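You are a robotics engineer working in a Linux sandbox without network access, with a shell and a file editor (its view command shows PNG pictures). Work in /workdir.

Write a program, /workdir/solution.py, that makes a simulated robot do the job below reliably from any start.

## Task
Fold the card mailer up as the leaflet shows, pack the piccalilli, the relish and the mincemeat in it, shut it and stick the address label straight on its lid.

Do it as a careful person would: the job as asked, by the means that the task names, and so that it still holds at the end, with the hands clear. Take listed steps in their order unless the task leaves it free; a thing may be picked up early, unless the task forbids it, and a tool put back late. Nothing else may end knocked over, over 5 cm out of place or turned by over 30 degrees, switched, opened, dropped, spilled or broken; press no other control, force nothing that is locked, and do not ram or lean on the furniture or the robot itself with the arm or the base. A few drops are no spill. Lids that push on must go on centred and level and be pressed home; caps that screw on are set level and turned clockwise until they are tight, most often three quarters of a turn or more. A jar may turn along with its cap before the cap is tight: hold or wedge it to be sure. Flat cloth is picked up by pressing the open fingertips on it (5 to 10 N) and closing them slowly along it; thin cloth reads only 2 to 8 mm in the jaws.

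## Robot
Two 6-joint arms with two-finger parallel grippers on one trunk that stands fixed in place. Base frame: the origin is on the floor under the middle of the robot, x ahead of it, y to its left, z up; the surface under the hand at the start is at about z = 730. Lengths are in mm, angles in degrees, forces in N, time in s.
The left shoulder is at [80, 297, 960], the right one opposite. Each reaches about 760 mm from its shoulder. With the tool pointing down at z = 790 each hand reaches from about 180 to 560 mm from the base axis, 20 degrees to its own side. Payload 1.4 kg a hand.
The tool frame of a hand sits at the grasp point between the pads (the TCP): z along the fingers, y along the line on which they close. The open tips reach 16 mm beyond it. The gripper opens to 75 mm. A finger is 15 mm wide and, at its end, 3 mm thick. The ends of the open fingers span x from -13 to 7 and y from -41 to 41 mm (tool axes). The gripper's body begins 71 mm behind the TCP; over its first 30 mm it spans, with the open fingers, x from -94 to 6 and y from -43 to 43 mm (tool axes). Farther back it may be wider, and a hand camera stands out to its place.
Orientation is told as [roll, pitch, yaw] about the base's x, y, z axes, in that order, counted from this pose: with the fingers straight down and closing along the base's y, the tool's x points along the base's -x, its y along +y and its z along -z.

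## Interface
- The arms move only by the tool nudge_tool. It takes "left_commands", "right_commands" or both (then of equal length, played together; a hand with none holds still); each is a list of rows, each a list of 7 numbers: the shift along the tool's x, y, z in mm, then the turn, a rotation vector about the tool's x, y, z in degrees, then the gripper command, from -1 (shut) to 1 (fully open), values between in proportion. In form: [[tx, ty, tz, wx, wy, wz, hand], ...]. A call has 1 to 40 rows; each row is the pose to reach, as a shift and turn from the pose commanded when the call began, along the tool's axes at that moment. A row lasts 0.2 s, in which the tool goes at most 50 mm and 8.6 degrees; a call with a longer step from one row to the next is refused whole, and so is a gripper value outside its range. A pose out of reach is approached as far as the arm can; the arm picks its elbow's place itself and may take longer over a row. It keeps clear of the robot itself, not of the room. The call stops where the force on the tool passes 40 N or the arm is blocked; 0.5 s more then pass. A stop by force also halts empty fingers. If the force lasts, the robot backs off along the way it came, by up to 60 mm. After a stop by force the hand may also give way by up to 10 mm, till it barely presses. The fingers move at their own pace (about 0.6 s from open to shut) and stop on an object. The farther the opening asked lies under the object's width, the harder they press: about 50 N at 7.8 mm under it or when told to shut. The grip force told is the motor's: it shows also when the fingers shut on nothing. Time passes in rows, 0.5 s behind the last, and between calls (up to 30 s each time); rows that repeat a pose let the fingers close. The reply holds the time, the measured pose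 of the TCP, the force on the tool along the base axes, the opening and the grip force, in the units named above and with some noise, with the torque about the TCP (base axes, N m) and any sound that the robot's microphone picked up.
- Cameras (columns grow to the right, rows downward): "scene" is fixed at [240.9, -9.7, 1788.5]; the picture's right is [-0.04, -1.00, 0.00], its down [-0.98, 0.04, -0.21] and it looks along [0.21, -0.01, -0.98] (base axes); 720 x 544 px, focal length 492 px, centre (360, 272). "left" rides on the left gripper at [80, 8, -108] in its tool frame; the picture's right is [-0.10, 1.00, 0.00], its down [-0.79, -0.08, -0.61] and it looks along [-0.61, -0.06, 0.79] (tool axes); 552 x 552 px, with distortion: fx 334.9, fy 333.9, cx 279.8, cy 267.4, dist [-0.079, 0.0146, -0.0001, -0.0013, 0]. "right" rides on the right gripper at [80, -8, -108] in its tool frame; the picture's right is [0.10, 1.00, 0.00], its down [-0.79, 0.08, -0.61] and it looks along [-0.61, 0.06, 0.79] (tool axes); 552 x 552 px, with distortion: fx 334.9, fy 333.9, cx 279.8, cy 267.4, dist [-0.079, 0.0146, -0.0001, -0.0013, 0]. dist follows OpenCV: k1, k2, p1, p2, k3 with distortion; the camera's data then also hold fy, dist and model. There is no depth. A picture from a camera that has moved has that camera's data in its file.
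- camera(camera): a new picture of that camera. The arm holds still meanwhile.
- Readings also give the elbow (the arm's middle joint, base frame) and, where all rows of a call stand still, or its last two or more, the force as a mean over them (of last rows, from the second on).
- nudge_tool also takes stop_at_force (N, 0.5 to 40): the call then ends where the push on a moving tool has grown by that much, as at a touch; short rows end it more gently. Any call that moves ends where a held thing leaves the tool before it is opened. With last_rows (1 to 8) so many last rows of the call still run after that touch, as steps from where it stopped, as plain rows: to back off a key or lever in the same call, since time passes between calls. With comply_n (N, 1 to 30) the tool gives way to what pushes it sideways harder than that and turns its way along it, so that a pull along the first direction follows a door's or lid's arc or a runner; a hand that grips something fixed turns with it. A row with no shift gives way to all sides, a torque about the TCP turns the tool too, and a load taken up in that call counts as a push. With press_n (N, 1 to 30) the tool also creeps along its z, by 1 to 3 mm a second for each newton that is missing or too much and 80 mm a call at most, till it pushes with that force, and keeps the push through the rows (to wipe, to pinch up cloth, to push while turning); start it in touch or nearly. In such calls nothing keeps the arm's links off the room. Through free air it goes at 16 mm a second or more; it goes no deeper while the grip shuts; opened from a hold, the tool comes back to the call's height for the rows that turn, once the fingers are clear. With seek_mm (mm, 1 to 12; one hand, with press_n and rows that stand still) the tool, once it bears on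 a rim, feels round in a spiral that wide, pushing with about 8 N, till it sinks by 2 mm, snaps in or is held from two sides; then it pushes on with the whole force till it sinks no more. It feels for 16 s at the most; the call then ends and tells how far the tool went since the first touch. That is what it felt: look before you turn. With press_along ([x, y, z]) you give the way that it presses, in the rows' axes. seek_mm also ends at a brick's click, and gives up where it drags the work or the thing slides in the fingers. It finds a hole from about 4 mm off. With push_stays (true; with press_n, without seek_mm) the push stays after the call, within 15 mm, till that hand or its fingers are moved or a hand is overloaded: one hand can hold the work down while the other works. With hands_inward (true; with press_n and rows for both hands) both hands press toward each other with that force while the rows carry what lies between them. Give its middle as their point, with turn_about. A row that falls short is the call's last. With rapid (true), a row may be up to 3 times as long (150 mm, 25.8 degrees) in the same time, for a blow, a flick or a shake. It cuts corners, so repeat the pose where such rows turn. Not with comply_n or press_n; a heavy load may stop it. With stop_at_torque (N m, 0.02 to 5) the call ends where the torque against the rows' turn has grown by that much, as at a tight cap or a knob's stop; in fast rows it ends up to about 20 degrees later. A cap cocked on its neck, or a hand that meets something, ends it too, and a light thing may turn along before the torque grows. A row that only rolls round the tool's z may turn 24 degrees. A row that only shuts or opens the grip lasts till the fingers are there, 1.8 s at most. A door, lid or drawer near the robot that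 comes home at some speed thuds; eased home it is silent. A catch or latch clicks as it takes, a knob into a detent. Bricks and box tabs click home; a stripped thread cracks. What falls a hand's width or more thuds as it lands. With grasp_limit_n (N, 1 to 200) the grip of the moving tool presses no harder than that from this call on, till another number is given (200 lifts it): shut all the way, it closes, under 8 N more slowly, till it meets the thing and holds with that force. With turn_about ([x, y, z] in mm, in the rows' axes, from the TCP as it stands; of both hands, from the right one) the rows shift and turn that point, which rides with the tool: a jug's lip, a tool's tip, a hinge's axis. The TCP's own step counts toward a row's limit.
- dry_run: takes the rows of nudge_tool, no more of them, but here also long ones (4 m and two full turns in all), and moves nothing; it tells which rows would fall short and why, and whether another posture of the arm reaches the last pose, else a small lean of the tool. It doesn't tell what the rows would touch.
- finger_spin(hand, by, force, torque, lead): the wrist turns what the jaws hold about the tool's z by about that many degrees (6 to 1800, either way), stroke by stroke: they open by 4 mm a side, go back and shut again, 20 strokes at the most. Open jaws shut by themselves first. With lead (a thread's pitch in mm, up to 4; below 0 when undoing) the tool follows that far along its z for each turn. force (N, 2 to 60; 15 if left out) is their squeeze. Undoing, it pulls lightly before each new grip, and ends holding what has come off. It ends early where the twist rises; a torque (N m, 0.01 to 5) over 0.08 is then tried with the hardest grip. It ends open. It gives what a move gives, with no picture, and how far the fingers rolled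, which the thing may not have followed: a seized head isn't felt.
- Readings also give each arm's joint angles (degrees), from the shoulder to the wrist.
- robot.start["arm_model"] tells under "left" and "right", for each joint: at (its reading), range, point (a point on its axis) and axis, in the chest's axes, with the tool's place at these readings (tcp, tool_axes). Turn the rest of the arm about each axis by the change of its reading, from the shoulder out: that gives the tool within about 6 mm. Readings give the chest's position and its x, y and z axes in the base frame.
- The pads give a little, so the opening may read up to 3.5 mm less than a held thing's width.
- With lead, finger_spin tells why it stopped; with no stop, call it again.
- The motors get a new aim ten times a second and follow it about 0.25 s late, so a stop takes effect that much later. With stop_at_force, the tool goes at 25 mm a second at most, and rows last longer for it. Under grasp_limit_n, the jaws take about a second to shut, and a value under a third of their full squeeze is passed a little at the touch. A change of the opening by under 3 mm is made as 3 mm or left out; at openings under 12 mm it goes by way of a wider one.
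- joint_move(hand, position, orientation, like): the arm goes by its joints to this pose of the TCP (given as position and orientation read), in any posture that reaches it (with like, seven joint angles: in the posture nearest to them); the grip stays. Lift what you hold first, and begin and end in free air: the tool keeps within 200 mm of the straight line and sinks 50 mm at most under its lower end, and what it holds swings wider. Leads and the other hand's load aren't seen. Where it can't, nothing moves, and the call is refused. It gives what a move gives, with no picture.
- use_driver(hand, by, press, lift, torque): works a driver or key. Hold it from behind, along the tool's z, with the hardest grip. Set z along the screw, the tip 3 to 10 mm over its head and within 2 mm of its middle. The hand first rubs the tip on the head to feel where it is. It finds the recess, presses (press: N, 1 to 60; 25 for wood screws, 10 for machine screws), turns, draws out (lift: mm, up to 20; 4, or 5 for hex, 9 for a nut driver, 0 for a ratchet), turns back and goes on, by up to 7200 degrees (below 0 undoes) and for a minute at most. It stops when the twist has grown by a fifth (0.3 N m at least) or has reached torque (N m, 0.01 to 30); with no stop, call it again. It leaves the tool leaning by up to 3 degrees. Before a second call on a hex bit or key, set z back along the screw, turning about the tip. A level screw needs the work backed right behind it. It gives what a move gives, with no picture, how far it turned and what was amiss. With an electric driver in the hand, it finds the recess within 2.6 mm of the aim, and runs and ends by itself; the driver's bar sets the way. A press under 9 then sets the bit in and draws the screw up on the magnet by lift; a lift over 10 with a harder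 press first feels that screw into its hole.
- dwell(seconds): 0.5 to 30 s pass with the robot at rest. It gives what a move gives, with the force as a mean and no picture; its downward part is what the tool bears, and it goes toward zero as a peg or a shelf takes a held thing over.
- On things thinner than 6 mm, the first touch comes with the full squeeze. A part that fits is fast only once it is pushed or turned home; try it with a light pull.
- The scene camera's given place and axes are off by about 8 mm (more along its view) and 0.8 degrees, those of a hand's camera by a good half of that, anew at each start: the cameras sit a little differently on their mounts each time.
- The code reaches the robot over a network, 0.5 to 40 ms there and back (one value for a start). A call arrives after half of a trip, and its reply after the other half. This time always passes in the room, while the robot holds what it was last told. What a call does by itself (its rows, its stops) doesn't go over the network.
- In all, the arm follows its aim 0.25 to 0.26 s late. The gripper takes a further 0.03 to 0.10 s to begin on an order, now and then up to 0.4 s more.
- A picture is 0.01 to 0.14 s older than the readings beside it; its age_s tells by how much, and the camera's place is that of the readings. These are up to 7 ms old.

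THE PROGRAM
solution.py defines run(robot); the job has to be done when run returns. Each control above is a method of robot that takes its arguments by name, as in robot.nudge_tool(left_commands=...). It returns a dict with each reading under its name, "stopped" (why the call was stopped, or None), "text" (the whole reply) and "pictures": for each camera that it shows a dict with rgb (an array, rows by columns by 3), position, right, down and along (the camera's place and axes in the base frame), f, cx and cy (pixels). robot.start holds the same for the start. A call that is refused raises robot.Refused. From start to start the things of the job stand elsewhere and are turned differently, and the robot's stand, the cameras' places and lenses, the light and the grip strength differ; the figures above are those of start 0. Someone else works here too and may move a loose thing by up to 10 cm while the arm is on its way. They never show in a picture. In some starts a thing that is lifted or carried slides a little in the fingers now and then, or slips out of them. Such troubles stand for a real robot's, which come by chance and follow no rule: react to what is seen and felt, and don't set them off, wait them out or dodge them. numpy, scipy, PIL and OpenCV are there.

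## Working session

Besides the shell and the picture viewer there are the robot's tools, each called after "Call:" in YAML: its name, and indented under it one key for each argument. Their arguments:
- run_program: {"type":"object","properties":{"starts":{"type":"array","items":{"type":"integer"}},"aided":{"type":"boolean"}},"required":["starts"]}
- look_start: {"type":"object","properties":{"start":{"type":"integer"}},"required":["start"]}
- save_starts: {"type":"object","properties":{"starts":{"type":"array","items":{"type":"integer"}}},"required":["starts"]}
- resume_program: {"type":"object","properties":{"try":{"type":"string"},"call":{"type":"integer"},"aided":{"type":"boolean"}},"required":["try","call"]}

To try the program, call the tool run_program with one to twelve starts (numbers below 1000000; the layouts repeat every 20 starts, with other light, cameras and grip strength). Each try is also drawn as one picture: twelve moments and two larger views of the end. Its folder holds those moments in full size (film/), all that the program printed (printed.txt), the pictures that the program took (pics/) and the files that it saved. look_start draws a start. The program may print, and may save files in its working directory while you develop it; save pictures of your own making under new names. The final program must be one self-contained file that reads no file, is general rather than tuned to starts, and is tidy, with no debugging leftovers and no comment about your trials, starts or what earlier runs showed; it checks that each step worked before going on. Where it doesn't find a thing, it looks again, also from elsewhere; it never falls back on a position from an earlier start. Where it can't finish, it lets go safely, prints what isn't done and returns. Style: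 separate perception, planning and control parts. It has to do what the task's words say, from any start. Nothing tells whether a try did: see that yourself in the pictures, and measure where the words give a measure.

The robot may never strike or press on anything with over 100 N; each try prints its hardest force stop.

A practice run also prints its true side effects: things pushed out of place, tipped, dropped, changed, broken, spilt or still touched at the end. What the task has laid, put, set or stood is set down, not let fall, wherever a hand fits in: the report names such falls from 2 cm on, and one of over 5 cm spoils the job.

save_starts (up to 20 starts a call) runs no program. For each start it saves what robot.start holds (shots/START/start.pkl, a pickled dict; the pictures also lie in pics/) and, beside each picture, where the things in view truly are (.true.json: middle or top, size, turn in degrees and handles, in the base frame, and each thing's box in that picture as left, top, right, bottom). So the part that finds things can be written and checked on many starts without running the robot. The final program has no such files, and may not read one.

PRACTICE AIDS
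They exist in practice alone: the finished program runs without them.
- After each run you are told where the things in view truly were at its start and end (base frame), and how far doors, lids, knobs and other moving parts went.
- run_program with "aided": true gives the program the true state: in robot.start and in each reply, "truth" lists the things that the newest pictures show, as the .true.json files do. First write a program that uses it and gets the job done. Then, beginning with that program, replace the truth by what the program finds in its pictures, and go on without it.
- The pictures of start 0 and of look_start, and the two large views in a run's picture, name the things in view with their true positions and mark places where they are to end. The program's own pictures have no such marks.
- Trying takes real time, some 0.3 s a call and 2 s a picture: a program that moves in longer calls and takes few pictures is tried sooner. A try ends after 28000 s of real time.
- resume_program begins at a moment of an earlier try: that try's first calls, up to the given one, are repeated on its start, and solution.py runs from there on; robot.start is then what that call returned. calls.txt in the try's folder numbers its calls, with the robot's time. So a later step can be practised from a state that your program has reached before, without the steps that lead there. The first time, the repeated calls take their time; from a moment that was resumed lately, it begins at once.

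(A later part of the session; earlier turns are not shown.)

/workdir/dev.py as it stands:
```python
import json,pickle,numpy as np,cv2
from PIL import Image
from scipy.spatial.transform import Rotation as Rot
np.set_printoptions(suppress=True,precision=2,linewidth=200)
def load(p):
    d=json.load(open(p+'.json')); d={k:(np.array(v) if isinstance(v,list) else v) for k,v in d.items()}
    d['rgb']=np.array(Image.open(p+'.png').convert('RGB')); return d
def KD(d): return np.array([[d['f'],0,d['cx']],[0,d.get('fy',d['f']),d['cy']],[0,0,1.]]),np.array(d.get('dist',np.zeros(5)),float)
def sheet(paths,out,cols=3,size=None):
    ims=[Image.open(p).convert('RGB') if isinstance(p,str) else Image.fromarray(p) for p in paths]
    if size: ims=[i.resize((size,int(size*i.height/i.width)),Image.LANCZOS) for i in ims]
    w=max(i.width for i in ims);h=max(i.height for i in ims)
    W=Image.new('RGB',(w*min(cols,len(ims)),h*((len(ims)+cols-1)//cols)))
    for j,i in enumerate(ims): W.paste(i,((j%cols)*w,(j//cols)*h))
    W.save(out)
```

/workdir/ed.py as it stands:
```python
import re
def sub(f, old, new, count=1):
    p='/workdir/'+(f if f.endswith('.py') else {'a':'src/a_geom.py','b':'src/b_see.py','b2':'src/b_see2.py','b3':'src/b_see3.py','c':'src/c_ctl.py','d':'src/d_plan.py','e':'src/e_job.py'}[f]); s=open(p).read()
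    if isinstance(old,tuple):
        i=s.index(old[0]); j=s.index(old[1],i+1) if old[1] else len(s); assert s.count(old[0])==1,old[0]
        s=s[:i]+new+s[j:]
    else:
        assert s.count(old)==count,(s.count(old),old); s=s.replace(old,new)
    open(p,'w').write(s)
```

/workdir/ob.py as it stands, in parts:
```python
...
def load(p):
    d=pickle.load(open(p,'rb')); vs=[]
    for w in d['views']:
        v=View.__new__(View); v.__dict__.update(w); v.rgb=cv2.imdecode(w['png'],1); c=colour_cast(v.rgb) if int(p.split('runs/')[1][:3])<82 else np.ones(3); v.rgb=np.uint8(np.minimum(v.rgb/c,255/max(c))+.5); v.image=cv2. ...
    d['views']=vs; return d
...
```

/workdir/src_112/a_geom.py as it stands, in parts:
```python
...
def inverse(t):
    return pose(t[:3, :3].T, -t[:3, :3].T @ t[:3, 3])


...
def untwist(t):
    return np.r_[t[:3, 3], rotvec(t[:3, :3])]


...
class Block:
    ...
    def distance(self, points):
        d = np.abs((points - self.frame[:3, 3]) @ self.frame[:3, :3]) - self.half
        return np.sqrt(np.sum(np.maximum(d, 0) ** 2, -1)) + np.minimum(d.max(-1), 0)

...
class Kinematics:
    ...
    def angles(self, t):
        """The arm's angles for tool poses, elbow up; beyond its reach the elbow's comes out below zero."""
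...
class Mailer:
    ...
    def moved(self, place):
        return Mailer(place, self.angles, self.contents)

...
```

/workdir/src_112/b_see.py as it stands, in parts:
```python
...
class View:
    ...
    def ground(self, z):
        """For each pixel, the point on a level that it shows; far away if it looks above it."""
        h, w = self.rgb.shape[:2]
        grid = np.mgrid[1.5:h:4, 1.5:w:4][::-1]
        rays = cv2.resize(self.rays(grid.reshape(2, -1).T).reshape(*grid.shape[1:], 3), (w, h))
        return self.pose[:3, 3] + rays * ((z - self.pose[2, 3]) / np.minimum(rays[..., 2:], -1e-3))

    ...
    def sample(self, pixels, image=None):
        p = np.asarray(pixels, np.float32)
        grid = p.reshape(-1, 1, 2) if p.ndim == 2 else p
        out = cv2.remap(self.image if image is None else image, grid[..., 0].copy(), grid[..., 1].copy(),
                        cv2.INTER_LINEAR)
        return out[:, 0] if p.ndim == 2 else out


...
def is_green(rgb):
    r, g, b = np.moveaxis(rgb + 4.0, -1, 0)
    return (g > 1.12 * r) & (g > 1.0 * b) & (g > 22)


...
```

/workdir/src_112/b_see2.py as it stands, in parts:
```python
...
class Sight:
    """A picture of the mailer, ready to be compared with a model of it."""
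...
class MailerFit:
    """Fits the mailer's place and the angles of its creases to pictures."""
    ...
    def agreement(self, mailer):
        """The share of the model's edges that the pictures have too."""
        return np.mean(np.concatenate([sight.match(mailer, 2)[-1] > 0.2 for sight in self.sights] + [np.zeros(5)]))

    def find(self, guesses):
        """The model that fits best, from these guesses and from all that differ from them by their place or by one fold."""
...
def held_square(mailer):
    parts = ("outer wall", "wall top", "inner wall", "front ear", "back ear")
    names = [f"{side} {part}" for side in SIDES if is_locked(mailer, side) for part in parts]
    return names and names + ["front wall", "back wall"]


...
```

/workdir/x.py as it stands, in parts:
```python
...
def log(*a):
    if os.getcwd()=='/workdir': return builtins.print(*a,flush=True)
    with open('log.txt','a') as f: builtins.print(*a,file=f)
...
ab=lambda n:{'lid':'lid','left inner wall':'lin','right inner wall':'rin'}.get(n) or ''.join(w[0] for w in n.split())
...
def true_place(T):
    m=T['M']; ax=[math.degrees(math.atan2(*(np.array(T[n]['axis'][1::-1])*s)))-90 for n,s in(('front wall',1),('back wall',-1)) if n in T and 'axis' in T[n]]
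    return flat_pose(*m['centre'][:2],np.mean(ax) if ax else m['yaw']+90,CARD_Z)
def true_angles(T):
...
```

```bash
cd /workdir && cat src/e_job.py
```

```text
# ======================================================================
# The job
# ======================================================================

class Bench:
    """What is known of the things on the table, and the looks and moves that all steps share."""

    def __init__(self, robot):
        self.rig = Rig(robot)
        self.left, self.right = self.rig.left, self.rig.right
        self.mailer = self.board = self.feeder = self.label = self.grip_offset = self.carried = None
        self.last_step = self.last_roll = None
        self.jars, self.upset, self.idle, self.tries = {}, set(), {self.left, self.right}, Counter()

    # ------------------------------------------------------------------ looking

    def park(self, *arms):
        self.rig.play({arm: by_joints(arm, arm.wanted, park_pose(arm)) for arm in arms})

    def spot_blank(self):
        """Roughly where the flat blank lies, by the fixed camera or else by those of the hands."""
        def search(view):
            return find_blank(view, CARD_Z, (370, -50), 280, np.arange(-30, 30.1, 2))

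        found = [search(self.rig.look_at_scene())]
        for arm in (self.left, self.right):
            if max(score for _, score in found) < 0.35:
                self.rig.travel(arm, viewpoint(vec(400, -50, CARD_Z), 420, -60 * arm.side, 55))
                found.append(search(self.rig.look(arm)))
                self.park(arm)
        blank, score = max(found, key=lambda f: f[1])
        trace_note("blank", [f[1] for f in found])
        if score < 0.15:
            raise Trouble("the flat mailer is nowhere to be seen")
        return blank

    def sight_blank(self, arm, blank):
        """Takes pictures of the blank from many sides for the hand's calibration."""
        views = []
        arm.cal.forget()
        arm.wanted = arm.pose
        for tool in survey_poses(arm, blank):
            self.rig.travel(arm, tool)
            views.append(self.rig.look(arm))
            arm.cal.add(views[-1], arm.q, arm.lead, blank)
        ends = [finger_tip(views, arm.cal.given_mount, end) for end in Calibration.FINGER_ENDS]
        if all(end is not None for end in ends):
            arm.cal.ends = (views[0], np.array(ends))
        self.park(arm)

    def survey(self):
        """Finds the blank, and learns from it where the hands and their cameras truly are."""
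        arms = (self.left, self.right)
        self.park(*arms)
        for _ in range(3):
            blank = self.spot_blank()
            for arm in arms:
                self.sight_blank(arm, blank)
            if not all(arm.cal.sightings for arm in arms):
                continue
            blank = calibrate([arm.cal for arm in arms], blank)
            for arm in arms:
                arm.wanted = arm.pose
            trace_note("agreeing", [arm.cal.agreeing(blank) for arm in arms])
            if all(arm.cal.agreeing(blank) >= 9 for arm in arms):
                self.mailer = Mailer(blank)
                return
        raise Trouble("the pictures of the flat mailer do not agree")

    def look_down(self, arm, aim, distance, headings=range(-90, 91, 15)):
        self.go(arm, view_from_above(arm, aim, distance, self.room(), headings), 75)
        self.idle.add(arm)
        return self.rig.look(arm)

    def look_round(self, spots):
        return [self.look_down(self.nearer_arm(spot), spot, 400) for spot in spots]

    def look_everywhere(self):
        return self.look_round(apply(self.board.frame, [(x, y, 0) for y in (-400, -180, 400, 200, 0) for x in (-120, 150)]))

    def explore(self):
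        """Finds the board, the label and the jars."""
        views = self.look_round([self.mailer.point("base", x, y, 0) for y in (-320, 320) for x in (0, 190)])
        self.board = find_board(views, self.mailer.place)
        if not (self.see_label(views) or self.see_label(self.look_everywhere())):
            raise Trouble("the label is nowhere to be seen")
        for name in JARS:
            self.see_jar(views, name)
        for name in set(JARS) - set(self.jars):
            self.locate(name)

    def see_label(self, views):
        label = find_label(views, FEEDER_Z)
        if label is not None:
            self.label, self.feeder = label, Block(label, (-8, 113), (-60, 58), (BOARD_Z - FEEDER_Z, 0))
        return label is not None

    def see_jar(self, views, name, fallen=False, worst=np.inf, beyond=0.0):
        """Notes where a jar is, and whether it is packed there, if the pictures show it well enough and beyond this
        distance from where it was; returns the misfit."""
        jar, misfit = find_jar(views, name, self.board, self.feeder, self.mailer, fallen)
        if misfit < worst and not (beyond and np.linalg.norm((jar - self.jars[name])[:3, 3]) < beyond):
            within = inverse(self.mailer.place) @ jar
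            contents = {other: spot for other, spot in self.mailer.contents.items() if other != name}
            self.jars[name] = jar
            if all(is_locked(self.mailer, side) for side in SIDES) and well_packed(name, within):
                contents[name] = within[:2, 3]
                del self.jars[name]
                self.upset.discard(name)
            self.mailer = self.mailer.filled(contents)
        return misfit

    def locate(self, name):
        """Looks for a jar where it was last seen, else everywhere; and from two more sides if it does not stand plainly."""
        def close_look(*headings):
            place = apply(self.jars[name], JAR_GRIP)
            return self.look_down(self.nearer_arm(place), place, 300, *headings)

        views = [close_look()] if name in self.jars else []
        misfit = self.see_jar(views, name)
        if misfit == np.inf and self.see_jar(self.look_everywhere(), name) == np.inf:
            raise Trouble(f"the {name} is nowhere to be seen")
        if name in self.jars and (misfit > 5 or name in self.upset):
            views += [close_look(range(-120, -29, 15)), close_look(range(15, 121, 15))]
            self.see_jar(views, name, fallen=self.tries[self.last_step] < 8)

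    def watch(self, arms):
        """Pictures of the mailer from these hands."""
        goals = {arm: watch_pose(arm, self.mailer) for arm in arms}
        for arm in sorted(goals, key=lambda arm: -self.elbow_room(arm, goals[arm])):
            if np.linalg.norm(untwist(inverse(arm.wanted) @ goals[arm])) > 25:
                self.go(arm, goals[arm], 75)
            self.idle.add(arm)
        return [self.rig.look(arm) for arm in arms]

    def observe(self, expected=None, arms=None):
        """Sees how the mailer lies, and whether its creases have the angles expected."""
        before = self.mailer.moved(flat_pose(*self.mailer.place[:2, 3], yaw_of(self.mailer.place), CARD_Z))
        self.mailer = before.bent(expected or {})
        for _ in range(3):
            views = self.watch(arms or (self.left, self.right))
            if self.see_mailer(views, before):
                break
        else:
            raise Trouble("the mailer cannot be made out")
        for name in list(self.jars):
            self.see_jar(views, name, worst=5, beyond=50)

    def see_mailer(self, views, before):
        fit = MailerFit(views, self.board)
        found = fit.find([self.mailer, before.moved(self.mailer.place)])
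        plain = fit.agreement(found) > 0.6
        trace_fit(fit.agreement(found))
        self.mailer = found if plain else self.mailer.moved(found.place)
        return plain

    # ------------------------------------------------------------------ moving and holding

    def things(self):
        """Points on the loose jars, the label's feeder and the leaflet behind the board."""
        points = [apply(jar, JAR_POINTS) for jar in self.jars.values()] + [np.zeros((0, 3))]
        if self.board is not None:
            foot = self.board.frame @ pose(turn(Y, 30), (self.board.half[0] + 26) * X)
            points.append(Block(foot, (0, 10), (-230, 230), (0, 290)).edges(20))
        if self.feeder is not None:
            points.append(self.feeder.edges(12))
        return np.vstack(points)

    def room(self):
        return Room([self.mailer], self.things())

    def nearer_arm(self, point):
        return self.left if point[1] > -60 else self.right

    def stance(self, arm):
        return Stance(arm, arm.straining(arm.wanted, arm.push), arm.opening)

    def elbow_room(self, arm, *tools):
        return arms_margin(arm, np.array(tools), 75.0, self.stance(self.rig.other(arm))).min()

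    def make_room(self, arm, *tools):
        """Stows the other arm if it stands idle in the way."""
        if self.rig.other(arm) in self.idle and self.elbow_room(arm, *tools) < 12:
            self.stow(self.rig.other(arm))

    def go(self, arm, goal, width, load=0.0):
        """Moves a hand through free air; a load is the radius of what it holds."""
        goal = off_platform(goal, width, 18)
        self.idle.discard(arm)
        self.make_room(arm, goal)
        for _ in range(3):
            path = plan_route(arm, goal, width, self.room(), self.stance(self.rig.other(arm)), load)
            arm.opening, arm.trim = arm.opening if load else width, np.zeros(6)
            if self.rig.play({arm: path}, rest=1) or np.linalg.norm(untwist(inverse(arm.wanted) @ goal)) < 12:
                arm.unsure |= np.linalg.norm(arm.lag / arm.FRICTION) > 5.5
                return
            self.rig.move(arm, shifted(arm.wanted, vec(12, 8 * arm.side, 12)))
        raise Trouble(f"the {arm.hand} hand is held up on its way")

    def stow(self, arm):
        self.go(arm, park_pose(arm), arm.opening)
        self.idle.add(arm)

    def stroke(self, arm, touches, turns=ANY_WAY, **ways):
        return Stroke(arm, touches, turns, self.things(), **ways)

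    def plan_hold(self, strokes, holds):
        """The pose of the hand that holds the mailer down, and the poses of the other hand's strokes beside it."""
        holder = self.rig.other(strokes[0].arm)
        holder.tip = fingertip(0, 0)
        room = Room([touch.mailer for stroke in strokes for touch in stroke.touches], self.things())
        best = (np.inf, None, None)
        for hold, cost in holding_poses(holder, holds, room):
            if cost < best[0]:
                stance = Stance(holder, holder.straining(hold, -holds.force * Z), holds.width)
                paths, costs = zip(*(stroke.best(stance) for stroke in strokes))
                best = min(best, (cost + sum(costs), hold, paths), key=lambda plan: plan[0])
        if best[1] is None:
            raise Trouble("there is no room for both hands at the mailer")
        trace_plan(holder, best[0], [best[1]], *best[2])
        return best[1:]

    def hold(self, arm, tool, force, width=0.0):
        arm.tip = fingertip(0, 0)
        self.go(arm, shifted(tool, 22 * Z), width)
        self.rig.drive(arm, [shifted(tool, 5 * Z)], [0 * Z])
        self.rig.settle(arm, 1.5)
        self.rig.drive(arm, [tool, tool], [-Z, -force * Z])
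        trace(self, arm, "hold")

    def let_go(self, arm, away=25 * Z):
        arm.trim = np.zeros(6)
        self.rig.drive(arm, [arm.wanted, shifted(arm.wanted, away)], [0 * Z, 0 * Z], rest=0)

    def reach(self, arm, touches, tools, step=12.0):
        """Moves a finger through these touches."""
        arm.tip, arm.opening = fingertip(touches[-1].width, touches[-1].finger, touches[-1].depth), touches[-1].width
        self.rig.drive(arm, tools, [t.push for t in touches], step)

    def sweep(self, arm, touches, tools, step=9.0):
        """Pushes a panel through these touches, as hard as it takes to keep to the way."""
        for touch, tool in zip(touches, tools):
            self.reach(arm, [touch], [tool], step)
            trace(self, arm, " s")
            if np.linalg.norm(arm.miss) > 2:
                arm.insist()

    def set_crease(self, arm, seconds):
        """Holds a fold for a while, so that it springs back less."""
        self.rig.drive(arm, [arm.wanted], [arm.push])
        self.rig.note(self.rig.robot.dwell(seconds=seconds))
        trace(self, arm, "set")

    def back_off(self, arm, tools, step=18.0):
        """Leaves the work through these poses, shunning the platform; upward, if that way is barred."""
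        arm.trim = np.zeros(6)
        tools = [off_platform(tool, arm.opening, 24) for tool in tools]
        if not self.rig.drive(arm, tools, np.zeros((len(tools), 3)), step, rest=0):
            self.rig.move(arm, shifted(arm.wanted, vec(10, 0, max(tools[-1][2, 3] - arm.wanted[2, 3], 10))))

    def release(self, arm, width, back):
        """Opens the fingers, wider than what they hold in any case, and draws them back."""
        self.rig.grip(arm, min(max(width, round(arm.width) + 14), 75), rows=1, grasp_limit_n=200)
        self.back_off(arm, [drawn_back(arm.wanted, back / 2), drawn_back(arm.wanted, back)])

    # ------------------------------------------------------------------ moving the mailer

    def push_blank(self):
        """Pushes the flat blank away by its front edge, with the open fingertips lightly on the board."""
        mailer = self.mailer
        arm, by = self.nearer_arm(mailer.place[:3, 3]), (NEAREST_X + 10 - mailer.place[0, 3]) * X
        arm.tip = vec(-8, 0, 16)
        tools = np.array([mailer.place @ pose(axes, vec(-114, 0, -THICK) - axes @ arm.tip)
                          for axes in postures([0], range(0, 51, 5), [180])])
        tool = tools[(strain(arm, tools, 70.0, self.room()) + 0.1 * lean_of(tools[:, :3, :3])).argmin()]
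        trace_plan(arm, strain(arm, tools, 70.0, self.room()).min(), [tool])
        self.go(arm, shifted(tool, vec(8, 0, 18)), 70)
        self.rig.drive(arm, [shifted(tool, 8 * Z), tool, shifted(tool, by + 10 * X)], [0 * Z, -3 * Z, 2 * X - 3 * Z], 6, rest=3)
        trace(self, arm, "pushed")
        self.let_go(arm, vec(-8, 0, 3))
        self.let_go(arm)
        self.mailer = mailer.moved(shifted(mailer.place, by))
        self.observe()

    def take_wall(self, arm, tool):
        """Grips a wall; the front wall comes upright thereby."""
        mailer = self.mailer
        arm.tip = fingertip(0, 0)
        astride = shifted(tool, mailer.direction("base", -X) * 24 * math.cos(math.radians(mailer.angles["front wall"])))
        self.go(arm, drawn_back(astride, 55), 28 if mailer.contents else 56)
        self.rig.drive(arm, [astride], [0 * Z])
        self.rig.move(arm, tool, width=20, step=4)
        self.rig.grip(arm, 0, grasp_limit_n=32)
        along = unit(np.cross(Z, tool[:3, 1]))
        self.mailer, self.grip_offset = mailer.bent({"front wall": 90}), along * (arm.miss @ along)
        trace(self, arm, "took")

    def drift(self, holder):
        """How far the mailer has gone from its place with the hand that grips it."""
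        return (holder.miss - self.grip_offset) * (1, 1, 0)

    def carry(self, arm, place, force=0.0):
        """Moves the mailer, which this hand holds, to a place."""
        tool = place @ inverse(self.mailer.place) @ arm.wanted
< truncated lines 307-650 >
...set(self.mailer.contents)):
            return
        self.locate(name)
        if name not in self.jars:
            return
        rig, arm, mailer = self.rig, self.nearer_arm(self.jars[name][:3, 3]), self.mailer
        slot = jar_slot(name, mailer.contents)
        goal = mailer.place @ pose(None, slot - arm.side * JAR_SHORTFALL * Y)
        pick, place, cost = self.jar_moves(arm, name, goal)
        if cost > 60 or self.jars[name][2, 2] < 0.7 or over_edge(self.board, self.jars[name][:3, 3]):
            return self.stand_elsewhere(name)
        self.make_room(arm, place, shifted(place, OVER_WALL))
        place = place @ pose(None, -self.take_jar(arm, name, pick))
        beside = shifted(place, mailer.direction("base", Y) * (arm.side * 140 - JAR_SLOTS[name][1]))
        if abs(apply(inverse(mailer.place), arm.at)[1]) > 200:
            self.go(arm, shifted(beside, 24 * Z), 42, 33)
            self.check_held(arm, name)
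            rig.move(arm, shifted(beside, OVER_WALL), shifted(place, OVER_WALL))
        else:
            self.go(arm, shifted(place, OVER_WALL), 42, 33)
        rig.settle(arm)
        self.check_held(arm, name)
        rig.creep(arm, [shifted(place, height * Z) for height in (76, 60, 45, 28, 12)])
        self.check_held(arm, name)
        if arm.at[2] - place[2, 3] > 26:
            self.back_off(arm, [shifted(place, OVER_WALL)])
            self.observe(arms=[rig.other(arm)])
            self.upset |= set(mailer.contents)
            raise Trouble(f"the {name} meets something on its way down")
        place = shifted(place, mailer.direction("base", Y) * (JAR_SLOTS[name][1] - slot[1]))
        rig.creep(arm, [shifted(place, 5 * Z)])
        self.set_jar_down(arm, place)
        self.jars[name], view = goal, rig.look(arm)
        for each in [name, *mailer.contents]:
            self.see_jar([view], each, worst=12)
        self.upset |= {name, *mailer.contents} & set(self.jars)
        self.observe()

    # ------------------------------------------------------------------ shutting

    def twist(self, arm, tools):
        """Grips a flap, folds it through these poses, and lets it go half way back."""
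        rig = self.rig
        arm.tip = fingertip(0, 0)
        self.go(arm, drawn_back(tools[0], 45), 48)
        rig.move(arm, tools[0], step=12)
        rig.settle(arm, 2)
        rig.grip(arm, 0)
        trace(self, arm, "gripped")
        rig.drive(arm, tools[1:], np.zeros((len(tools) - 1, 3)), rest=4)
        trace(self, arm, "twisted")
        self.back_off(arm, tools[-2:1:-1])
        self.release(arm, 30, 45)
        trace(self, arm, "off")

    def fold_wing(self, side):
        arm, name = self.rig.arms[side], side + " lid wing"
        holder = self.rig.other(arm)
        there = self.mailer.moved(packing_place(self.board, -42) if side == "left" else SHUTTING_PLACE)
        strokes = [self.stroke(arm, *wing_plough(there, side), upright=0, turning=6)]
        if there.angles[name] < 40:
            shapes = [there.bent({name: angle}) for angle in np.linspace(max(there.angles[name], 16), 114, 6)]
            strokes.append(Twist(arm, name, there, shapes, self.things()))
        paths = self.bring(holder, there, strokes, ["front", "side"], 14)
        self.carry(holder, there.place, 14)
        self.observe(arms=[arm])
        tools, *twisting = [[self.mailer.frames["lid"] @ inverse(there.frames["lid"]) @ tool for tool in path] for path in paths]
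        if twisting:
            self.twist(arm, *twisting)
            self.mailer = self.mailer.bent({name: 58})
        self.go(arm, drawn_back(tools[0], 15), 36)
        self.sweep(arm, strokes[0].touches, tools)
        self.rig.move(arm, shifted(tools[-1], self.mailer.direction("lid", -4 * Z)), width=19.5, rest=4)
        self.set_crease(arm, 3)
        self.rig.move(arm, shifted(arm.wanted, self.mailer.direction("lid", 15 * Z)), width=70, step=5, rest=1)
        self.release(arm, 70, 85)
        trace(self, arm, "off")
        self.put_down(holder)
        self.observe({name: 90})

    def fold_tuck(self):
        arm, holder, mailer = self.right, self.left, self.mailer
        shapes = [mailer.bent({"lid": lid, "tuck flap": tuck})
                  for lid, tuck in np.linspace((mailer.angles["lid"], max(mailer.angles["tuck flap"], 16)), (-42, 108), 6)]
        hold, (tools,) = self.plan_hold([Twist(arm, "tuck flap", mailer, shapes, self.things())], by_rim(mailer, "left", 14))
        self.hold(holder, hold, 14)
        self.twist(arm, tools)
        self.let_go(holder)
        self.observe({"tuck flap": 57})

    def open_lid(self):
        """Swings a lid back that has not gone in."""
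        arm, holder, touches = self.right, self.left, opening_stroke(self.mailer, -1)
        hold, (tools,) = self.plan_hold([self.stroke(arm, touches, turning=30)], by_rim(self.mailer, "left", 16))
        self.go(arm, drawn_back(tools[0], 50), 60)
        self.hold(holder, hold, 16)
        self.sweep(arm, touches, tools)
        self.set_crease(arm, 3)
        self.back_off(arm, tools[-2:-5:-1] + [drawn_back(tools[-4], 55)])
        self.let_go(holder)
        self.observe({"lid": -20})

    def shut(self):
        arm, holder, mailer = self.right, self.left, self.mailer
        limp = mailer.angles["tuck flap"] > 60 or self.tries["shut the lid"] > 1
        stroke = self.stroke(arm, *shutting_stroke(mailer, -20, 1, limp), turning=22)
        hold, (tools,) = self.plan_hold([stroke], by_rim(mailer, "left", 16))
        touches, last, across = stroke.touches, -len(SHUTTING), mailer.direction("base", Y)
        self.go(arm, shifted(tools[0], 30 * Z), 36)
        self.hold(holder, hold, 16)
        self.reach(arm, touches[:1], tools[:1])
        self.rig.settle(arm, 2)
        for touch, tool in zip(touches[1:last], tools[1:last]):
            self.sweep(arm, [touch], [shifted(tool, across * np.clip((arm.at - touch.point) @ across, -8, 8))])
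        for touch, tool in zip(touches[last:], tools[last:]):
            self.reach(arm, [touch], [tool], 6)
            trace(self, arm, " down")
        self.rig.drive(arm, tools[-1:], [-14 * Z], rest=4)
        self.set_crease(arm, 5)
        self.let_go(arm)
        self.let_go(holder)
        self.observe({"lid": 90, "tuck flap": 90})

    # ------------------------------------------------------------------ the label

    def take_label(self):
        rig, arm = self.rig, self.right
        if not (self.see_label([self.look_down(arm, self.label[:3, 3], 230)]) or self.see_label(self.look_everywhere())):
            raise Trouble("the label is not on its feeder")
        grasp, back = shifted(self.label @ LABEL_GRASP, 4 * Z), self.label[:3, :3] @ -heading(LABEL_HEADING)
        arm.tip = fingertip(0, 0)
        self.go(arm, shifted(grasp, 50 * back), 44)
        rig.settle(arm)
        rig.creep(arm, [shifted(grasp, far * back) for far in (30, 14, 0)])
        trace(self, arm, "at")
        rig.grip(arm, 0)
        rig.move(arm, shifted(grasp, vec(-5, 0, 45)), step=5)
        trace(self, arm, "got")

    def stick_label(self):
        """One hand lays the label on the lid; the other holds it there while the first draws out from under it."""
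        rig, arm, helper, mailer = self.rig, self.right, self.left, self.mailer
        laid = mailer.place @ pose(None, LABEL_SPOT) @ inverse(LABEL_SLIDE) @ LABEL_GRASP
        axes = mailer.place[:3, :3] @ tool_axes(-70, 25, -70)
        presses = [pose(axes, apply(mailer.place, LABEL_SPOT + (x, y, 2)) - axes @ fingertip(0, 0))
                   for x, y in ((18, 25), (0, 0), (-18, -28), (18, -28), (-18, 28))]
        if self.tries["stick the label on"] > 1 and self.see_stuck_label():
            return
        self.take_label()
        self.go(arm, shifted(laid, 50 * Z), 0, 40)
        rig.settle(arm)
        for _ in range(2):
            skew = self.see_held_label(self.watch([helper]))
            if abs(skew) < 1.2:
                break
            laid = about(mailer.point("base", *LABEL_SPOT), Z, -skew) @ laid
            rig.move(arm, shifted(laid, 50 * Z))
        rig.move(arm, shifted(laid, 5 * Z), step=4)
        rig.grip(arm, 8)
        self.hold(helper, presses[0], 8)
        rig.move(arm, shifted(arm.wanted, mailer.direction("base", 6 * Z - 34 * heading(30))), step=3)
        self.stow(arm)
        for tool in presses[1:]:
            rig.drive(helper, [helper.wanted, shifted(helper.wanted, 10 * Z), shifted(tool, 10 * Z), tool, tool],
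                      [0 * Z] * 4 + [-10 * Z], rest=3)
        self.let_go(helper)
        self.observe()
        if not self.see_stuck_label():
            raise Trouble("the label is not on the lid")

    def see_stuck_label(self):
        top = self.mailer.point("base", *LABEL_SPOT)
        label = find_label(self.watch([self.left]) + [self.look_down(self.right, top, 260)], top[2])
        if label is None or np.linalg.norm(label[:3, 3] - top) > 60:
            return False
        self.label = label
        trace_note("label", untwist(inverse(self.mailer.place) @ label).round(1))
        return True

    def see_held_label(self, views):
        skew = held_skew(views[0], self.right.pose @ LABEL_IN_HAND, self.mailer)
        if skew is None:
            raise Trouble("the label is not in the hand")
        trace_note("skew", skew)
        return skew - LABEL_SKEW

    # ------------------------------------------------------------------ the order of the steps

    def wall_steps(self):
        """The steps that raise the front and back walls."""
        mailer, tries, place = self.mailer, self.tries, work_place(self.board, self.mailer)
        front, back = mailer.angles["front wall"], mailer.angles["back wall"]
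        deeper = tries["fold the back wall"] < 3 and not (tries["lean the back wall"] or tries["fold the right ears"])
        steps = [(f"move the {name} aside", back < 25 and in_the_way(jar[:3, 3], self.places()), self.move_aside, name)
                 for name, jar in self.jars.items()]
        return steps + [
            ("push the blank", front < 6 and mailer.place[0, 3] < NEAREST_X, self.push_blank),
            ("raise the front edge", front < 6, self.raise_front_edge),
            ("raise the lid", back < 25, self.raise_lid),
            ("fold the front wall", front < (62 if back < 62 else 50), self.fold_front_wall),
            ("draw the blank", back < 62 and astray(mailer.place, place, 1 + tries["draw the blank"] / 3), self.draw_mailer, place),
            ("fold the back wall", back < (86 if deeper else 58), self.fold_back_wall)]

    def side_steps(self):
        """The steps that close the tray's sides. A rolled wall whose tab has not clicked is pressed home again."""
        mailer, back = self.mailer, self.mailer.angles["back wall"]
        rolls = {side: self.tries[f"fold the {side} wall"] for side in ("right", "left")}
        loose = [side for side in rolls if not is_locked(mailer, side)]
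        silent = [side for side in rolls if side not in loose and self.last_roll == (side, self.rig.clicks) and rolls[side] < 4]
        righted = self.last_step == "right the back wall"
        upright_lid = len(loose) < 2 and not silent and abs(mailer.angles["lid"]) <= 15
        crowded = back > 85 and not self.tries["fold the right ears"] and self.tries["lean the back wall"] < 3
        steps = [("lean the back wall", crowded, self.lean_back, -36, {"back wall": 76})]
        steps += [(f"fold the {side} ears", self.open_ears(side), self.fold_ears, side) for side in loose]
        steps += [("right the back wall", back < 76 if righted else back < 87 or silent and loose, self.right_back_wall),
                  ("lean the lid back", upright_lid and self.jars, self.lean_back, -60, {"lid": -28})]
        return steps + [(f"fold the {side} wall", True, self.fold_side, side) for side in silent + sorted(loose, key=rolls.get)]

    def steps(self):
        """What is still to be done, in its order: the name and the action of each step."""
        mailer, angle, packing = self.mailer, self.mailer.angles, packing_place(self.board)
        shut = angle["lid"] > 82
        steps = self.wall_steps() + self.side_steps()
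        steps += [("open the lid again", not shut and angle["lid"] > 15 and not is_tucked(mailer), self.open_lid),
                  ("put the tray in place", self.jars and astray(mailer.place, packing, 3), self.draw_mailer, packing)]
        steps += [(f"pack the {name}", name not in mailer.contents, self.pack, name) for name in JARS]
        for side in SIDES:
            least = 90 if self.tries[f"fold the {side} wing"] <= self.tries["open the lid again"] else 80
            steps.append((f"fold the {side} wing", not shut and angle[side + " lid wing"] < least, self.fold_wing, side))
        steps += [("fold the tuck flap", not shut and angle["tuck flap"] < 44, self.fold_tuck),
                  ("shut the lid", not shut, self.shut),
                  ("stick the label on", np.linalg.norm((self.label - mailer.place)[:2, 3]) > 100, self.stick_label)]
        return [(name, partial(*action)) for name, needed, *action in steps if needed]

    def retreat(self):
        """Puts back a jar that is being carried, lets go of the card and takes both hands off it."""
        for arm in {self.left, self.right} - self.idle:
            try:
                if self.carried and self.carried[0] is arm:
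                    self.put_back(*self.carried)
                else:
                    self.back_off(arm, [arm.wanted])
                    self.release(arm, 0, 45)
            except Exception as trouble:
                print(f"Could not draw back: {trouble}.")

    def work(self):
        """Does the first step that is still to be done, and again, till none is left or one keeps failing."""
        unsure = False
        while self.steps():
            name, action = self.steps()[0]
            self.tries[name] += 1
            if self.tries[name] > 12:
                return
            try:
                if unsure:
                    unsure = False
                    self.observe()
                else:
                    trace_step(self, name)
                    self.last_step = name
                    action()
            except Exception as trouble:
                trace_error(trouble)
                print(f"Could not {name}: {trouble}.")
                self.retreat()
                unsure = True

    def withdraw(self):
        for arm in (self.left, self.right):
            try:
                self.stow(arm)
            except Exception as trouble:
                print(f"Could not stow a hand: {trouble}.")


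def run(robot):
    job = Job(robot)
    try:
        job.survey()
        job.explore()
    except Exception as trouble:
        print(f"Nothing is done: {trouble}.")
        return
    job.work()
    job.withdraw()
    left = [name for name, _ in job.steps()]
    print("Not done: " + "; ".join(left) + "." if left else "The mailer is folded, packed, shut and labelled.")
```

```bash
cd /workdir && sed -n 1,95p src/b_see.py; cat ob.py; ls runs/115_start364/*.pkl | head -50; ls runs | tail -50 | tr '\n' ' '
```

```text
# ======================================================================
# Perception
# ======================================================================

class View:
    """A picture, rid of a colour cast, with its lens and the place of its camera."""

    def __init__(self, data, cast=(1, 1, 1)):
        self.rgb = np.uint8(np.minimum(np.asarray(data["rgb"]) / cast, 255 / max(cast)) + 0.5)
        self.f = vec(data["f"], data.get("fy", data["f"]))
        self.centre = vec(data["cx"], data["cy"]) - 0.5
        self.dist = np.array(data.get("dist", np.zeros(5)), float)
        axes = np.array([data["right"], data["down"], data["along"]], float).T
        self.given = pose(Rotation.from_matrix(axes).as_matrix(), data["position"])
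        self.pose = self.given
        self.image = cv2.GaussianBlur(self.rgb.astype(np.float32), (0, 0), 0.7)

    def project(self, points, camera=None):
        """Pixels of points in the room; those out of sight come far outside the picture."""
        p = apply(inverse(self.pose if camera is None else camera), points)
        depth = np.maximum(p[..., 2], 1e-3)
        x, y = p[..., 0] / depth, p[..., 1] / depth
        r2 = np.minimum(x * x + y * y, 4.0)
        k1, k2, p1, p2, k3 = self.dist
        gain = 1 + r2 * (k1 + r2 * (k2 + r2 * k3))
        u = x * gain + 2 * p1 * x * y + p2 * (r2 + 2 * x * x)
        v = y * gain + p1 * (r2 + 2 * y * y) + 2 * p2 * x * y
        pixels = np.stack([u, v], -1) * self.f + self.centre
        return np.where((p[..., 2:] > 15) & (r2[..., None] < 4), pixels, -1e4)

    def rays(self, pixels):
        lens = np.array([[self.f[0], 0, self.centre[0]], [0, self.f[1], self.centre[1]], [0, 0, 1]])
        flat = cv2.undistortPoints(np.asarray(pixels, float).reshape(-1, 1, 2), lens, self.dist)[:, 0]
        return np.c_[flat, np.ones(len(flat))] @ self.pose[:3, :3].T

    def on_level(self, pixels, z):
        rays = self.rays(pixels)
        return self.pose[:3, 3] + rays * ((z - self.pose[2, 3]) / rays[:, 2:])

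    def ground(self, z):
        """For each pixel, the point on a level that it shows; far away if it looks above it."""
        h, w = self.rgb.shape[:2]
        grid = np.mgrid[1.5:h:4, 1.5:w:4][::-1]
        rays = cv2.resize(self.rays(grid.reshape(2, -1).T).reshape(*grid.shape[1:], 3), (w, h))
        return self.pose[:3, 3] + rays * ((z - self.pose[2, 3]) / np.minimum(rays[..., 2:], -1e-3))

    def inside(self, pixels, margin=2):
        h, w = self.rgb.shape[:2]
        return np.all((pixels >= margin) & (pixels <= vec(w - 1, h - 1) - margin), -1)

    def sample(self, pixels, image=None):
        p = np.asarray(pixels, np.float32)
        grid = p.reshape(-1, 1, 2) if p.ndim == 2 else p
        out = cv2.remap(self.image if image is None else image, grid[..., 0].copy(), grid[..., 1].copy(),
                        cv2.INTER_LINEAR)
        return out[:, 0] if p.ndim == 2 else out


def colour_cast(rgb):
    """The cast of a picture from a hand, by the grey gripper that fills its lower part."""
    grey = (np.median(np.asarray(rgb)[400:520, 170:380], (0, 1)) / (1.03, 1, 0.97) + 1) ** 0.7
    return grey / grey.mean()


def is_green(rgb):
    r, g, b = np.moveaxis(rgb + 4.0, -1, 0)
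    return (g > 1.12 * r) & (g > 1.0 * b) & (g > 22)


def is_card(rgb):
    r, g, b = np.moveaxis(rgb + 4.0, -1, 0)
    return (r > 0.97 * g) & (r < 1.5 * g) & (g > 1.07 * b) & (g < 2.0 * b) & (r > 100)


BLANK = mirrored([(-93.7, 0.1), (-95, 5), (-98.8, 8.9), (-104, 10.3), (-104, 88), (-102, 88.1), (-100.5, 109.3),
                  (-86.1, 134.3), (-58.3, 134.3), (-52.9, 130), (-52.7, 143.8), (-48.9, 143.9), (-45.7, 200.7),
                  (-9.5, 200.7), (-9, 203.6), (9, 203.6), (9.5, 200.7), (45.7, 200.7), (48.9, 143.9), (52.7, 143.8),
                  (52.9, 130), (58.3, 134.3), (86.1, 134.3), (100.5, 109.3), (102, 87.4), (108.1, 86.9),
                  (111.4, 93.8), (117.3, 101.2), (126.4, 109.3), (137.3, 116.6), (148.5, 122.9), (181.4, 122.9),
                  (196.4, 80.5), (202, 80), (202, 74.7), (227.9, 74.7), (235.8, 73.2), (243.1, 68.4),
                  (248.1, 61.2), (249.7, 52.4)])


def find_blank(view, z, centre, reach, yaws, cell=3.0):
    """The flat blank's pose on the level z, by matching its shape; and the share of it that agrees."""
    half = int((reach + 290) / cell)
    steps = np.arange(-half, half + 1) * cell
    gx, gy = np.meshgrid(centre[0] + steps, centre[1] + steps, indexing="ij")
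    colours = view.sample(view.project(np.stack([gx, gy, np.full_like(gx, z)], -1)))
    card, green = is_card(colours).astype(np.float32), is_green(colours).astype(np.float32)
    size = int(290 / cell)
    best = (-np.inf, None)
    for yaw in yaws:
from x import *
from dev import sheet
def load(p):
    d=pickle.load(open(p,'rb')); vs=[]
    for w in d['views']:
        v=View.__new__(View); v.__dict__.update(w); v.rgb=cv2.imdecode(w['png'],1); c=colour_cast(v.rgb) if int(p.split('runs/')[1][:3])<82 else np.ones(3); v.rgb=np.uint8(np.minimum(v.rgb/c,255/max(c))+.5); v.image=cv2.GaussianBlur(v.rgb.astype(np.float32),(0,0),.7); vs.append(v)
    d['views']=vs; return d
if __name__=='__main__':
    ps=sorted(glob.glob(sys.argv[1])); ims=[v.rgb for p in ps for v in load(p)['views']]; print(ps)
    sheet(ims[:20],'v/s.png',int(sys.argv[3]) if len(sys.argv)>3 else 4,int(sys.argv[2]) if len(sys.argv)>2 else 360)
runs/115_start364/at106.pkl
runs/115_start364/at120.pkl
runs/115_start364/at140.pkl
runs/115_start364/at144.pkl
runs/115_start364/at168.pkl
runs/115_start364/at182.pkl
runs/115_start364/at184.pkl
runs/115_start364/at217.pkl
runs/115_start364/at236.pkl
runs/115_start364/at261.pkl
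runs/115_start364/at287.pkl
runs/115_start364/at304.pkl
runs/115_start364/at340.pkl
runs/115_start364/at359.pkl
runs/115_start364/at394.pkl
runs/115_start364/at426.pkl
runs/115_start364/at455.pkl
runs/115_start364/at487.pkl
runs/115_start364/at522.pkl
runs/115_start364/at524.pkl
runs/115_start364/at550.pkl
runs/115_start364/at587.pkl
runs/115_start364/at619.pkl
runs/115_start364/at641.pkl
runs/115_start364/at667.pkl
runs/115_start364/at693.pkl
runs/115_start364/at70.pkl
runs/115_start364/at729.pkl
runs/115_start364/at762.pkl
runs/115_start364/at797.pkl
runs/115_start364/at831.pkl
runs/115_start364/at84.pkl
runs/115_start364/at98.pkl
runs/115_start364/jar0070.pkl
runs/115_start364/jar0072.pkl
runs/115_start364/jar0074.pkl
runs/115_start364/jar0084.pkl
runs/115_start364/jar0086.pkl
runs/115_start364/jar0088.pkl
runs/115_start364/jar0098.pkl
runs/115_start364/jar0396.pkl
runs/115_start364/jar0402.pkl
runs/115_start364/jar0422.pkl
runs/115_start364/jar0428.pkl
runs/115_start364/jar0431.pkl
runs/115_start364/jar0451.pkl
runs/115_start364/jar0457.pkl
runs/115_start364/jar0463.pkl
runs/115_start364/jar0483.pkl
runs/115_start364/label0070.pkl
102_start316 102_start317 102_start318 102_start319 102_start320 102_start321 103_start315 104_start315 105_start315 106_start305 107_start305 108_start321 109_start316 109_start321 109_start322 109_start323 109_start324 109_start328 109_start329 109_start330 109_start333 109_start334 109_start336 109_start340 110_start336 111_start336 112_start345 112_start346 112_start347 112_start350 112_start351 112_start352 112_start354 112_start355 112_start356 112_start357 112_start358 112_start359 113_start358 114_start358 115_start360 115_start361 115_start362 115_start363 115_start364 115_start367 115_start368 115_start369 115_start373 115_start378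 
```

```bash
cd /workdir && cat > t.py <<'E'
from ob import *
ims=[]
for n in ('0522','0587'):
    d=load(f'runs/115_start364/mailer{n}.pkl')
    for v in d['views']:
        s=Sight(v,d['board'])
        c=s.layers[...,3]
        im=np.zeros_like(v.rgb); im[c>0]=(200,130,40); im[c<0]=(0,90,200)
        ims+= [v.rgb[:400],im[:400]]
        im=v.image; top=v.rgb.max()
        b=im[...,0]>top-4
        lg=np.log(im+10); w=lg[...,0]-lg[...,2]
        print(n,top,b.mean().round(3),np.percentile(w[b],[5,25,50,75,95]).round(2) if b.any() else None)
sheet(ims,'v/s.png',4,420)
E
OMP_NUM_THREADS=1 python t.py
```

```text
0522 254 0.168 [-0.   -0.    0.03  0.09  0.38]
0522 245 0.297 [0.   0.   0.01 0.07 0.54]
0587 254 0.136 [-0.01 -0.    0.    0.15  0.34]
0587 245 0.289 [0.   0.   0.01 0.1  0.54]
```

View /workdir/v/s.png

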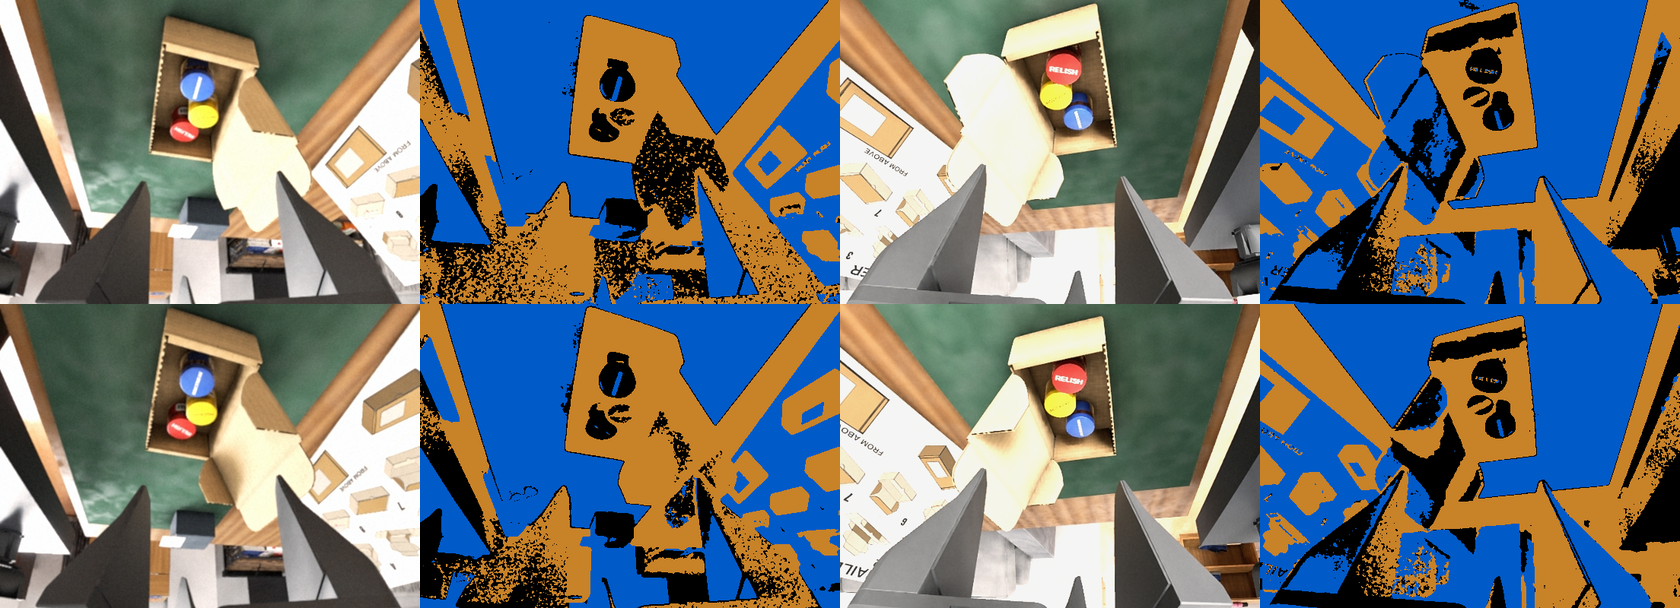

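```bash
cd /workdir && cp -r src src_115 && cat > t.py <<'E'
from ob import *
rows=[]
for p in sorted(glob.glob('runs/1[01][0-9]_start*/mailer*.pkl')+glob.glob('runs/09[0-9]_start*/mailer*.pkl')):
    try: d=load(p)
    except Exception as e: continue
    f=[]
    for v in d['views']:
        b=v.image[...,1]>max(v.rgb.max(),225)-8
        ob=d['board'].distance(v.ground(BOARD_Z))<1
        f.append(((b&ob).mean(),(b&~ob).mean()))
    rows.append((p,)+tuple(np.max(f,0)))
pickle.dump(rows,open('v/burnt.pkl','wb'))
from collections import defaultdict
g=defaultdict(list)
for p,a,b in rows: g[p.split('/')[1]].append((a,b))
print(len(rows))
print(' '.join(f"{k[:3]}/{k[9:]}:{np.max(v,0)[0]*100:.1f},{np.max(v,0)[1]*100:.0f}" for k,v in g.items() if np.max(v,0)[1]>.03))
E
time OMP_NUM_THREADS=1 python t.py
```

```text
1453
090/78:0.2,13 091/78:0.2,5 094/304:4.0,12 094/305:3.4,19 094/306:4.2,21 094/307:2.1,17 094/308:0.1,8 094/309:1.0,8 094/310:1.0,15 094/311:5.3,19 094/313:0.1,10 094/314:4.5,10 095/307:3.0,15 096/307:0.1,10 097/307:0.9,6 098/307:0.8,15 102/305:1.7,17 102/306:4.3,21 102/307:2.2,17 102/311:5.3,19 102/315:1.6,10 102/316:0.0,11 102/317:3.6,14 102/318:3.9,15 102/319:0.9,13 102/320:5.6,12 102/321:0.2,6 103/315:0.0,3 104/315:0.0,3 106/305:3.2,8 107/305:0.8,6 109/316:1.4,12 109/321:0.8,5 109/322:5.2,19 109/323:0.1,7 109/324:5.2,15 109/328:5.5,21 109/329:3.8,13 109/330:3.8,17 109/333:0.6,7 109/334:1.1,14 109/336:0.0,16 109/340:12.0,19 111/336:0.0,12 112/345:0.0,9 112/346:0.5,10 112/347:0.2,6 112/350:0.8,4 112/351:7.2,19 112/352:4.0,10 112/354:1.4,15 112/355:7.2,17 112/357:5.9,15 112/358:0.0,10 112/359:0.7,3 113/358:0.0,7 114/358:0.0,4 115/360:0.6,8 115/361:0.8,8 115/362:1.7,10 115/363:1.5,12 115/364:14.0,21 115/367:1.3,12 115/368:0.9,11 115/369:6.2,18 115/373:0.7,7 115/378:0.9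,19
real	1m38.788s
user	1m34.178s
sys	0m1.108s
```

```bash
cd /workdir && cat > rg.py <<'E'
from ob import *
import random
rows=pickle.load(open('v/burnt.pkl','rb')); random.seed(1)
rows=[r for r in rows if int(r[0][5:8])>=102]
sel=[r[0] for r in rows if r[1]>.03]+[r[0] for r in random.sample([r for r in rows if r[1]<=.03 and r[2]>.05],50)]
tag=sys.argv[1]; part=int(sys.argv[2]); out={}
for p in sel[part::2]:
    d=load(p); fit=MailerFit(d['views'],d['board']); m=fit.find([d['mailer'],d['args'][0].moved(d['mailer'].place)]); T=d['fresh']; A=true_angles(T)
    e=untwist(inverse(d['D']@true_place(T))@m.place)[[0,1,5]].round(1) if 'M' in T else np.zeros(3)
    out[p]=(e,fit.agreement(m),{ab(n):(m.angles[n],A[n]) for n in NAMES[1:] if n in A and n not in held_square(m)})
pickle.dump(out,open(f'v/rg_{tag}_{part}.pkl','wb'))
E
cat > rgs.py <<'E'
import pickle,sys,numpy as np
for tag in sys.argv[1:]:
    o={}
    for k in (0,1): o.update(pickle.load(open(f'v/rg_{tag}_{k}.pkl','rb')))
    bad=[]
    for p,(e,ag,A) in sorted(o.items()):
        s=' '.join(f'{n}={a:.0f}/{b:.0f}' for n,(a,b) in A.items() if abs(a-b)>12)
        if s or ag<.6 or np.abs(e).max()>3.5: bad.append(p[5:-4].replace('_start','/').replace('mailer','')+f' {np.abs(e).max()} ag{ag:.2f} '+s)
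    print(tag,len(o),'bad',len(bad),np.percentile([v[1] for v in o.values()],[0,5,25,50]).round(2)); print('\n'.join(bad))
E
export OMP_NUM_THREADS=1; time (python rg.py old 0 & python rg.py old 1; wait); python rgs.py old
```

```text
old 152 bad 15 [0.26 0.8  0.89 0.93]
102/311/0331 1.5 ag0.89 lin=44/31
109/328/0186 0.5 ag0.82 tf=55/1
109/328/0232 0.8 ag0.78 tf=56/1
109/336/0598 39.1 ag0.26 lwt=21/49 lin=21/65 rwt=19/32 rin=19/73
109/336/0642 39.0 ag0.28 bw=-2/14 low=72/52 lwt=22/49 lin=22/65 rbe=56/87 rwt=6/32 rin=7/73
115/364/0140 1.4 ag0.67 bw=109/41 lid=90/1
115/364/0168 0.4 ag0.82 rlw=104/0
115/364/0182 1.0 ag0.87 rlw=105/0
115/364/0359 0.6 ag0.85 rlw=45/-0
115/364/0394 0.5 ag0.88 rlw=45/-0
115/364/0522 0.8 ag0.77 lid=26/-21 llw=2/92
115/364/0587 1.9 ag0.82 tf=70/1
115/364/0641 0.6 ag0.85 tf=47/-53
115/364/0693 1.6 ag0.87 tf=51/-49
115/364/0762 1.4 ag0.79 tf=63/-48
real	1m54.860s
user	3m47.227s
sys	0m0.319s
```

```bash
cd /workdir && cat > t.py <<'E'
from ed import sub
sub('b2',('        brown = (warmth > least)','        self.layers'),'''        burnt = view.image[..., 1] > max(view.rgb.max(), 225) - 8
        brown = np.where(burnt, warmth > 0.025, (warmth > least) & (redness > 0) & (redness < 0.65 * warmth))
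        green = is_green(view.image) & (redness < -0.15)
        pale = (warmth < least) & (view.image.min(2) > 150) & ~brown & ~(burnt & over_board)
''')
sub('b2','"tuck flap": range(-10, 111, 8)','"tuck flap": range(-58, 111, 8)')
E
python t.py; export OMP_NUM_THREADS=1; time (python rg.py a 0 & python rg.py a 1; wait); python rgs.py a
```

```text
a 152 bad 4 [0.26 0.86 0.92 0.94]
102/311/0331 1.5 ag0.91 lin=44/31
109/336/0598 39.1 ag0.26 lwt=21/49 lin=21/65 rwt=19/32 rin=19/73
109/336/0642 39.1 ag0.27 low=70/52 lwt=21/49 lin=21/65 rbe=60/87 rwt=9/32 rin=9/73
115/364/0144 1.3 ag0.65 bw=2/41 lid=70/1 lbe=18/0
real	2m11.243s
user	4m15.730s
sys	0m0.290s
```

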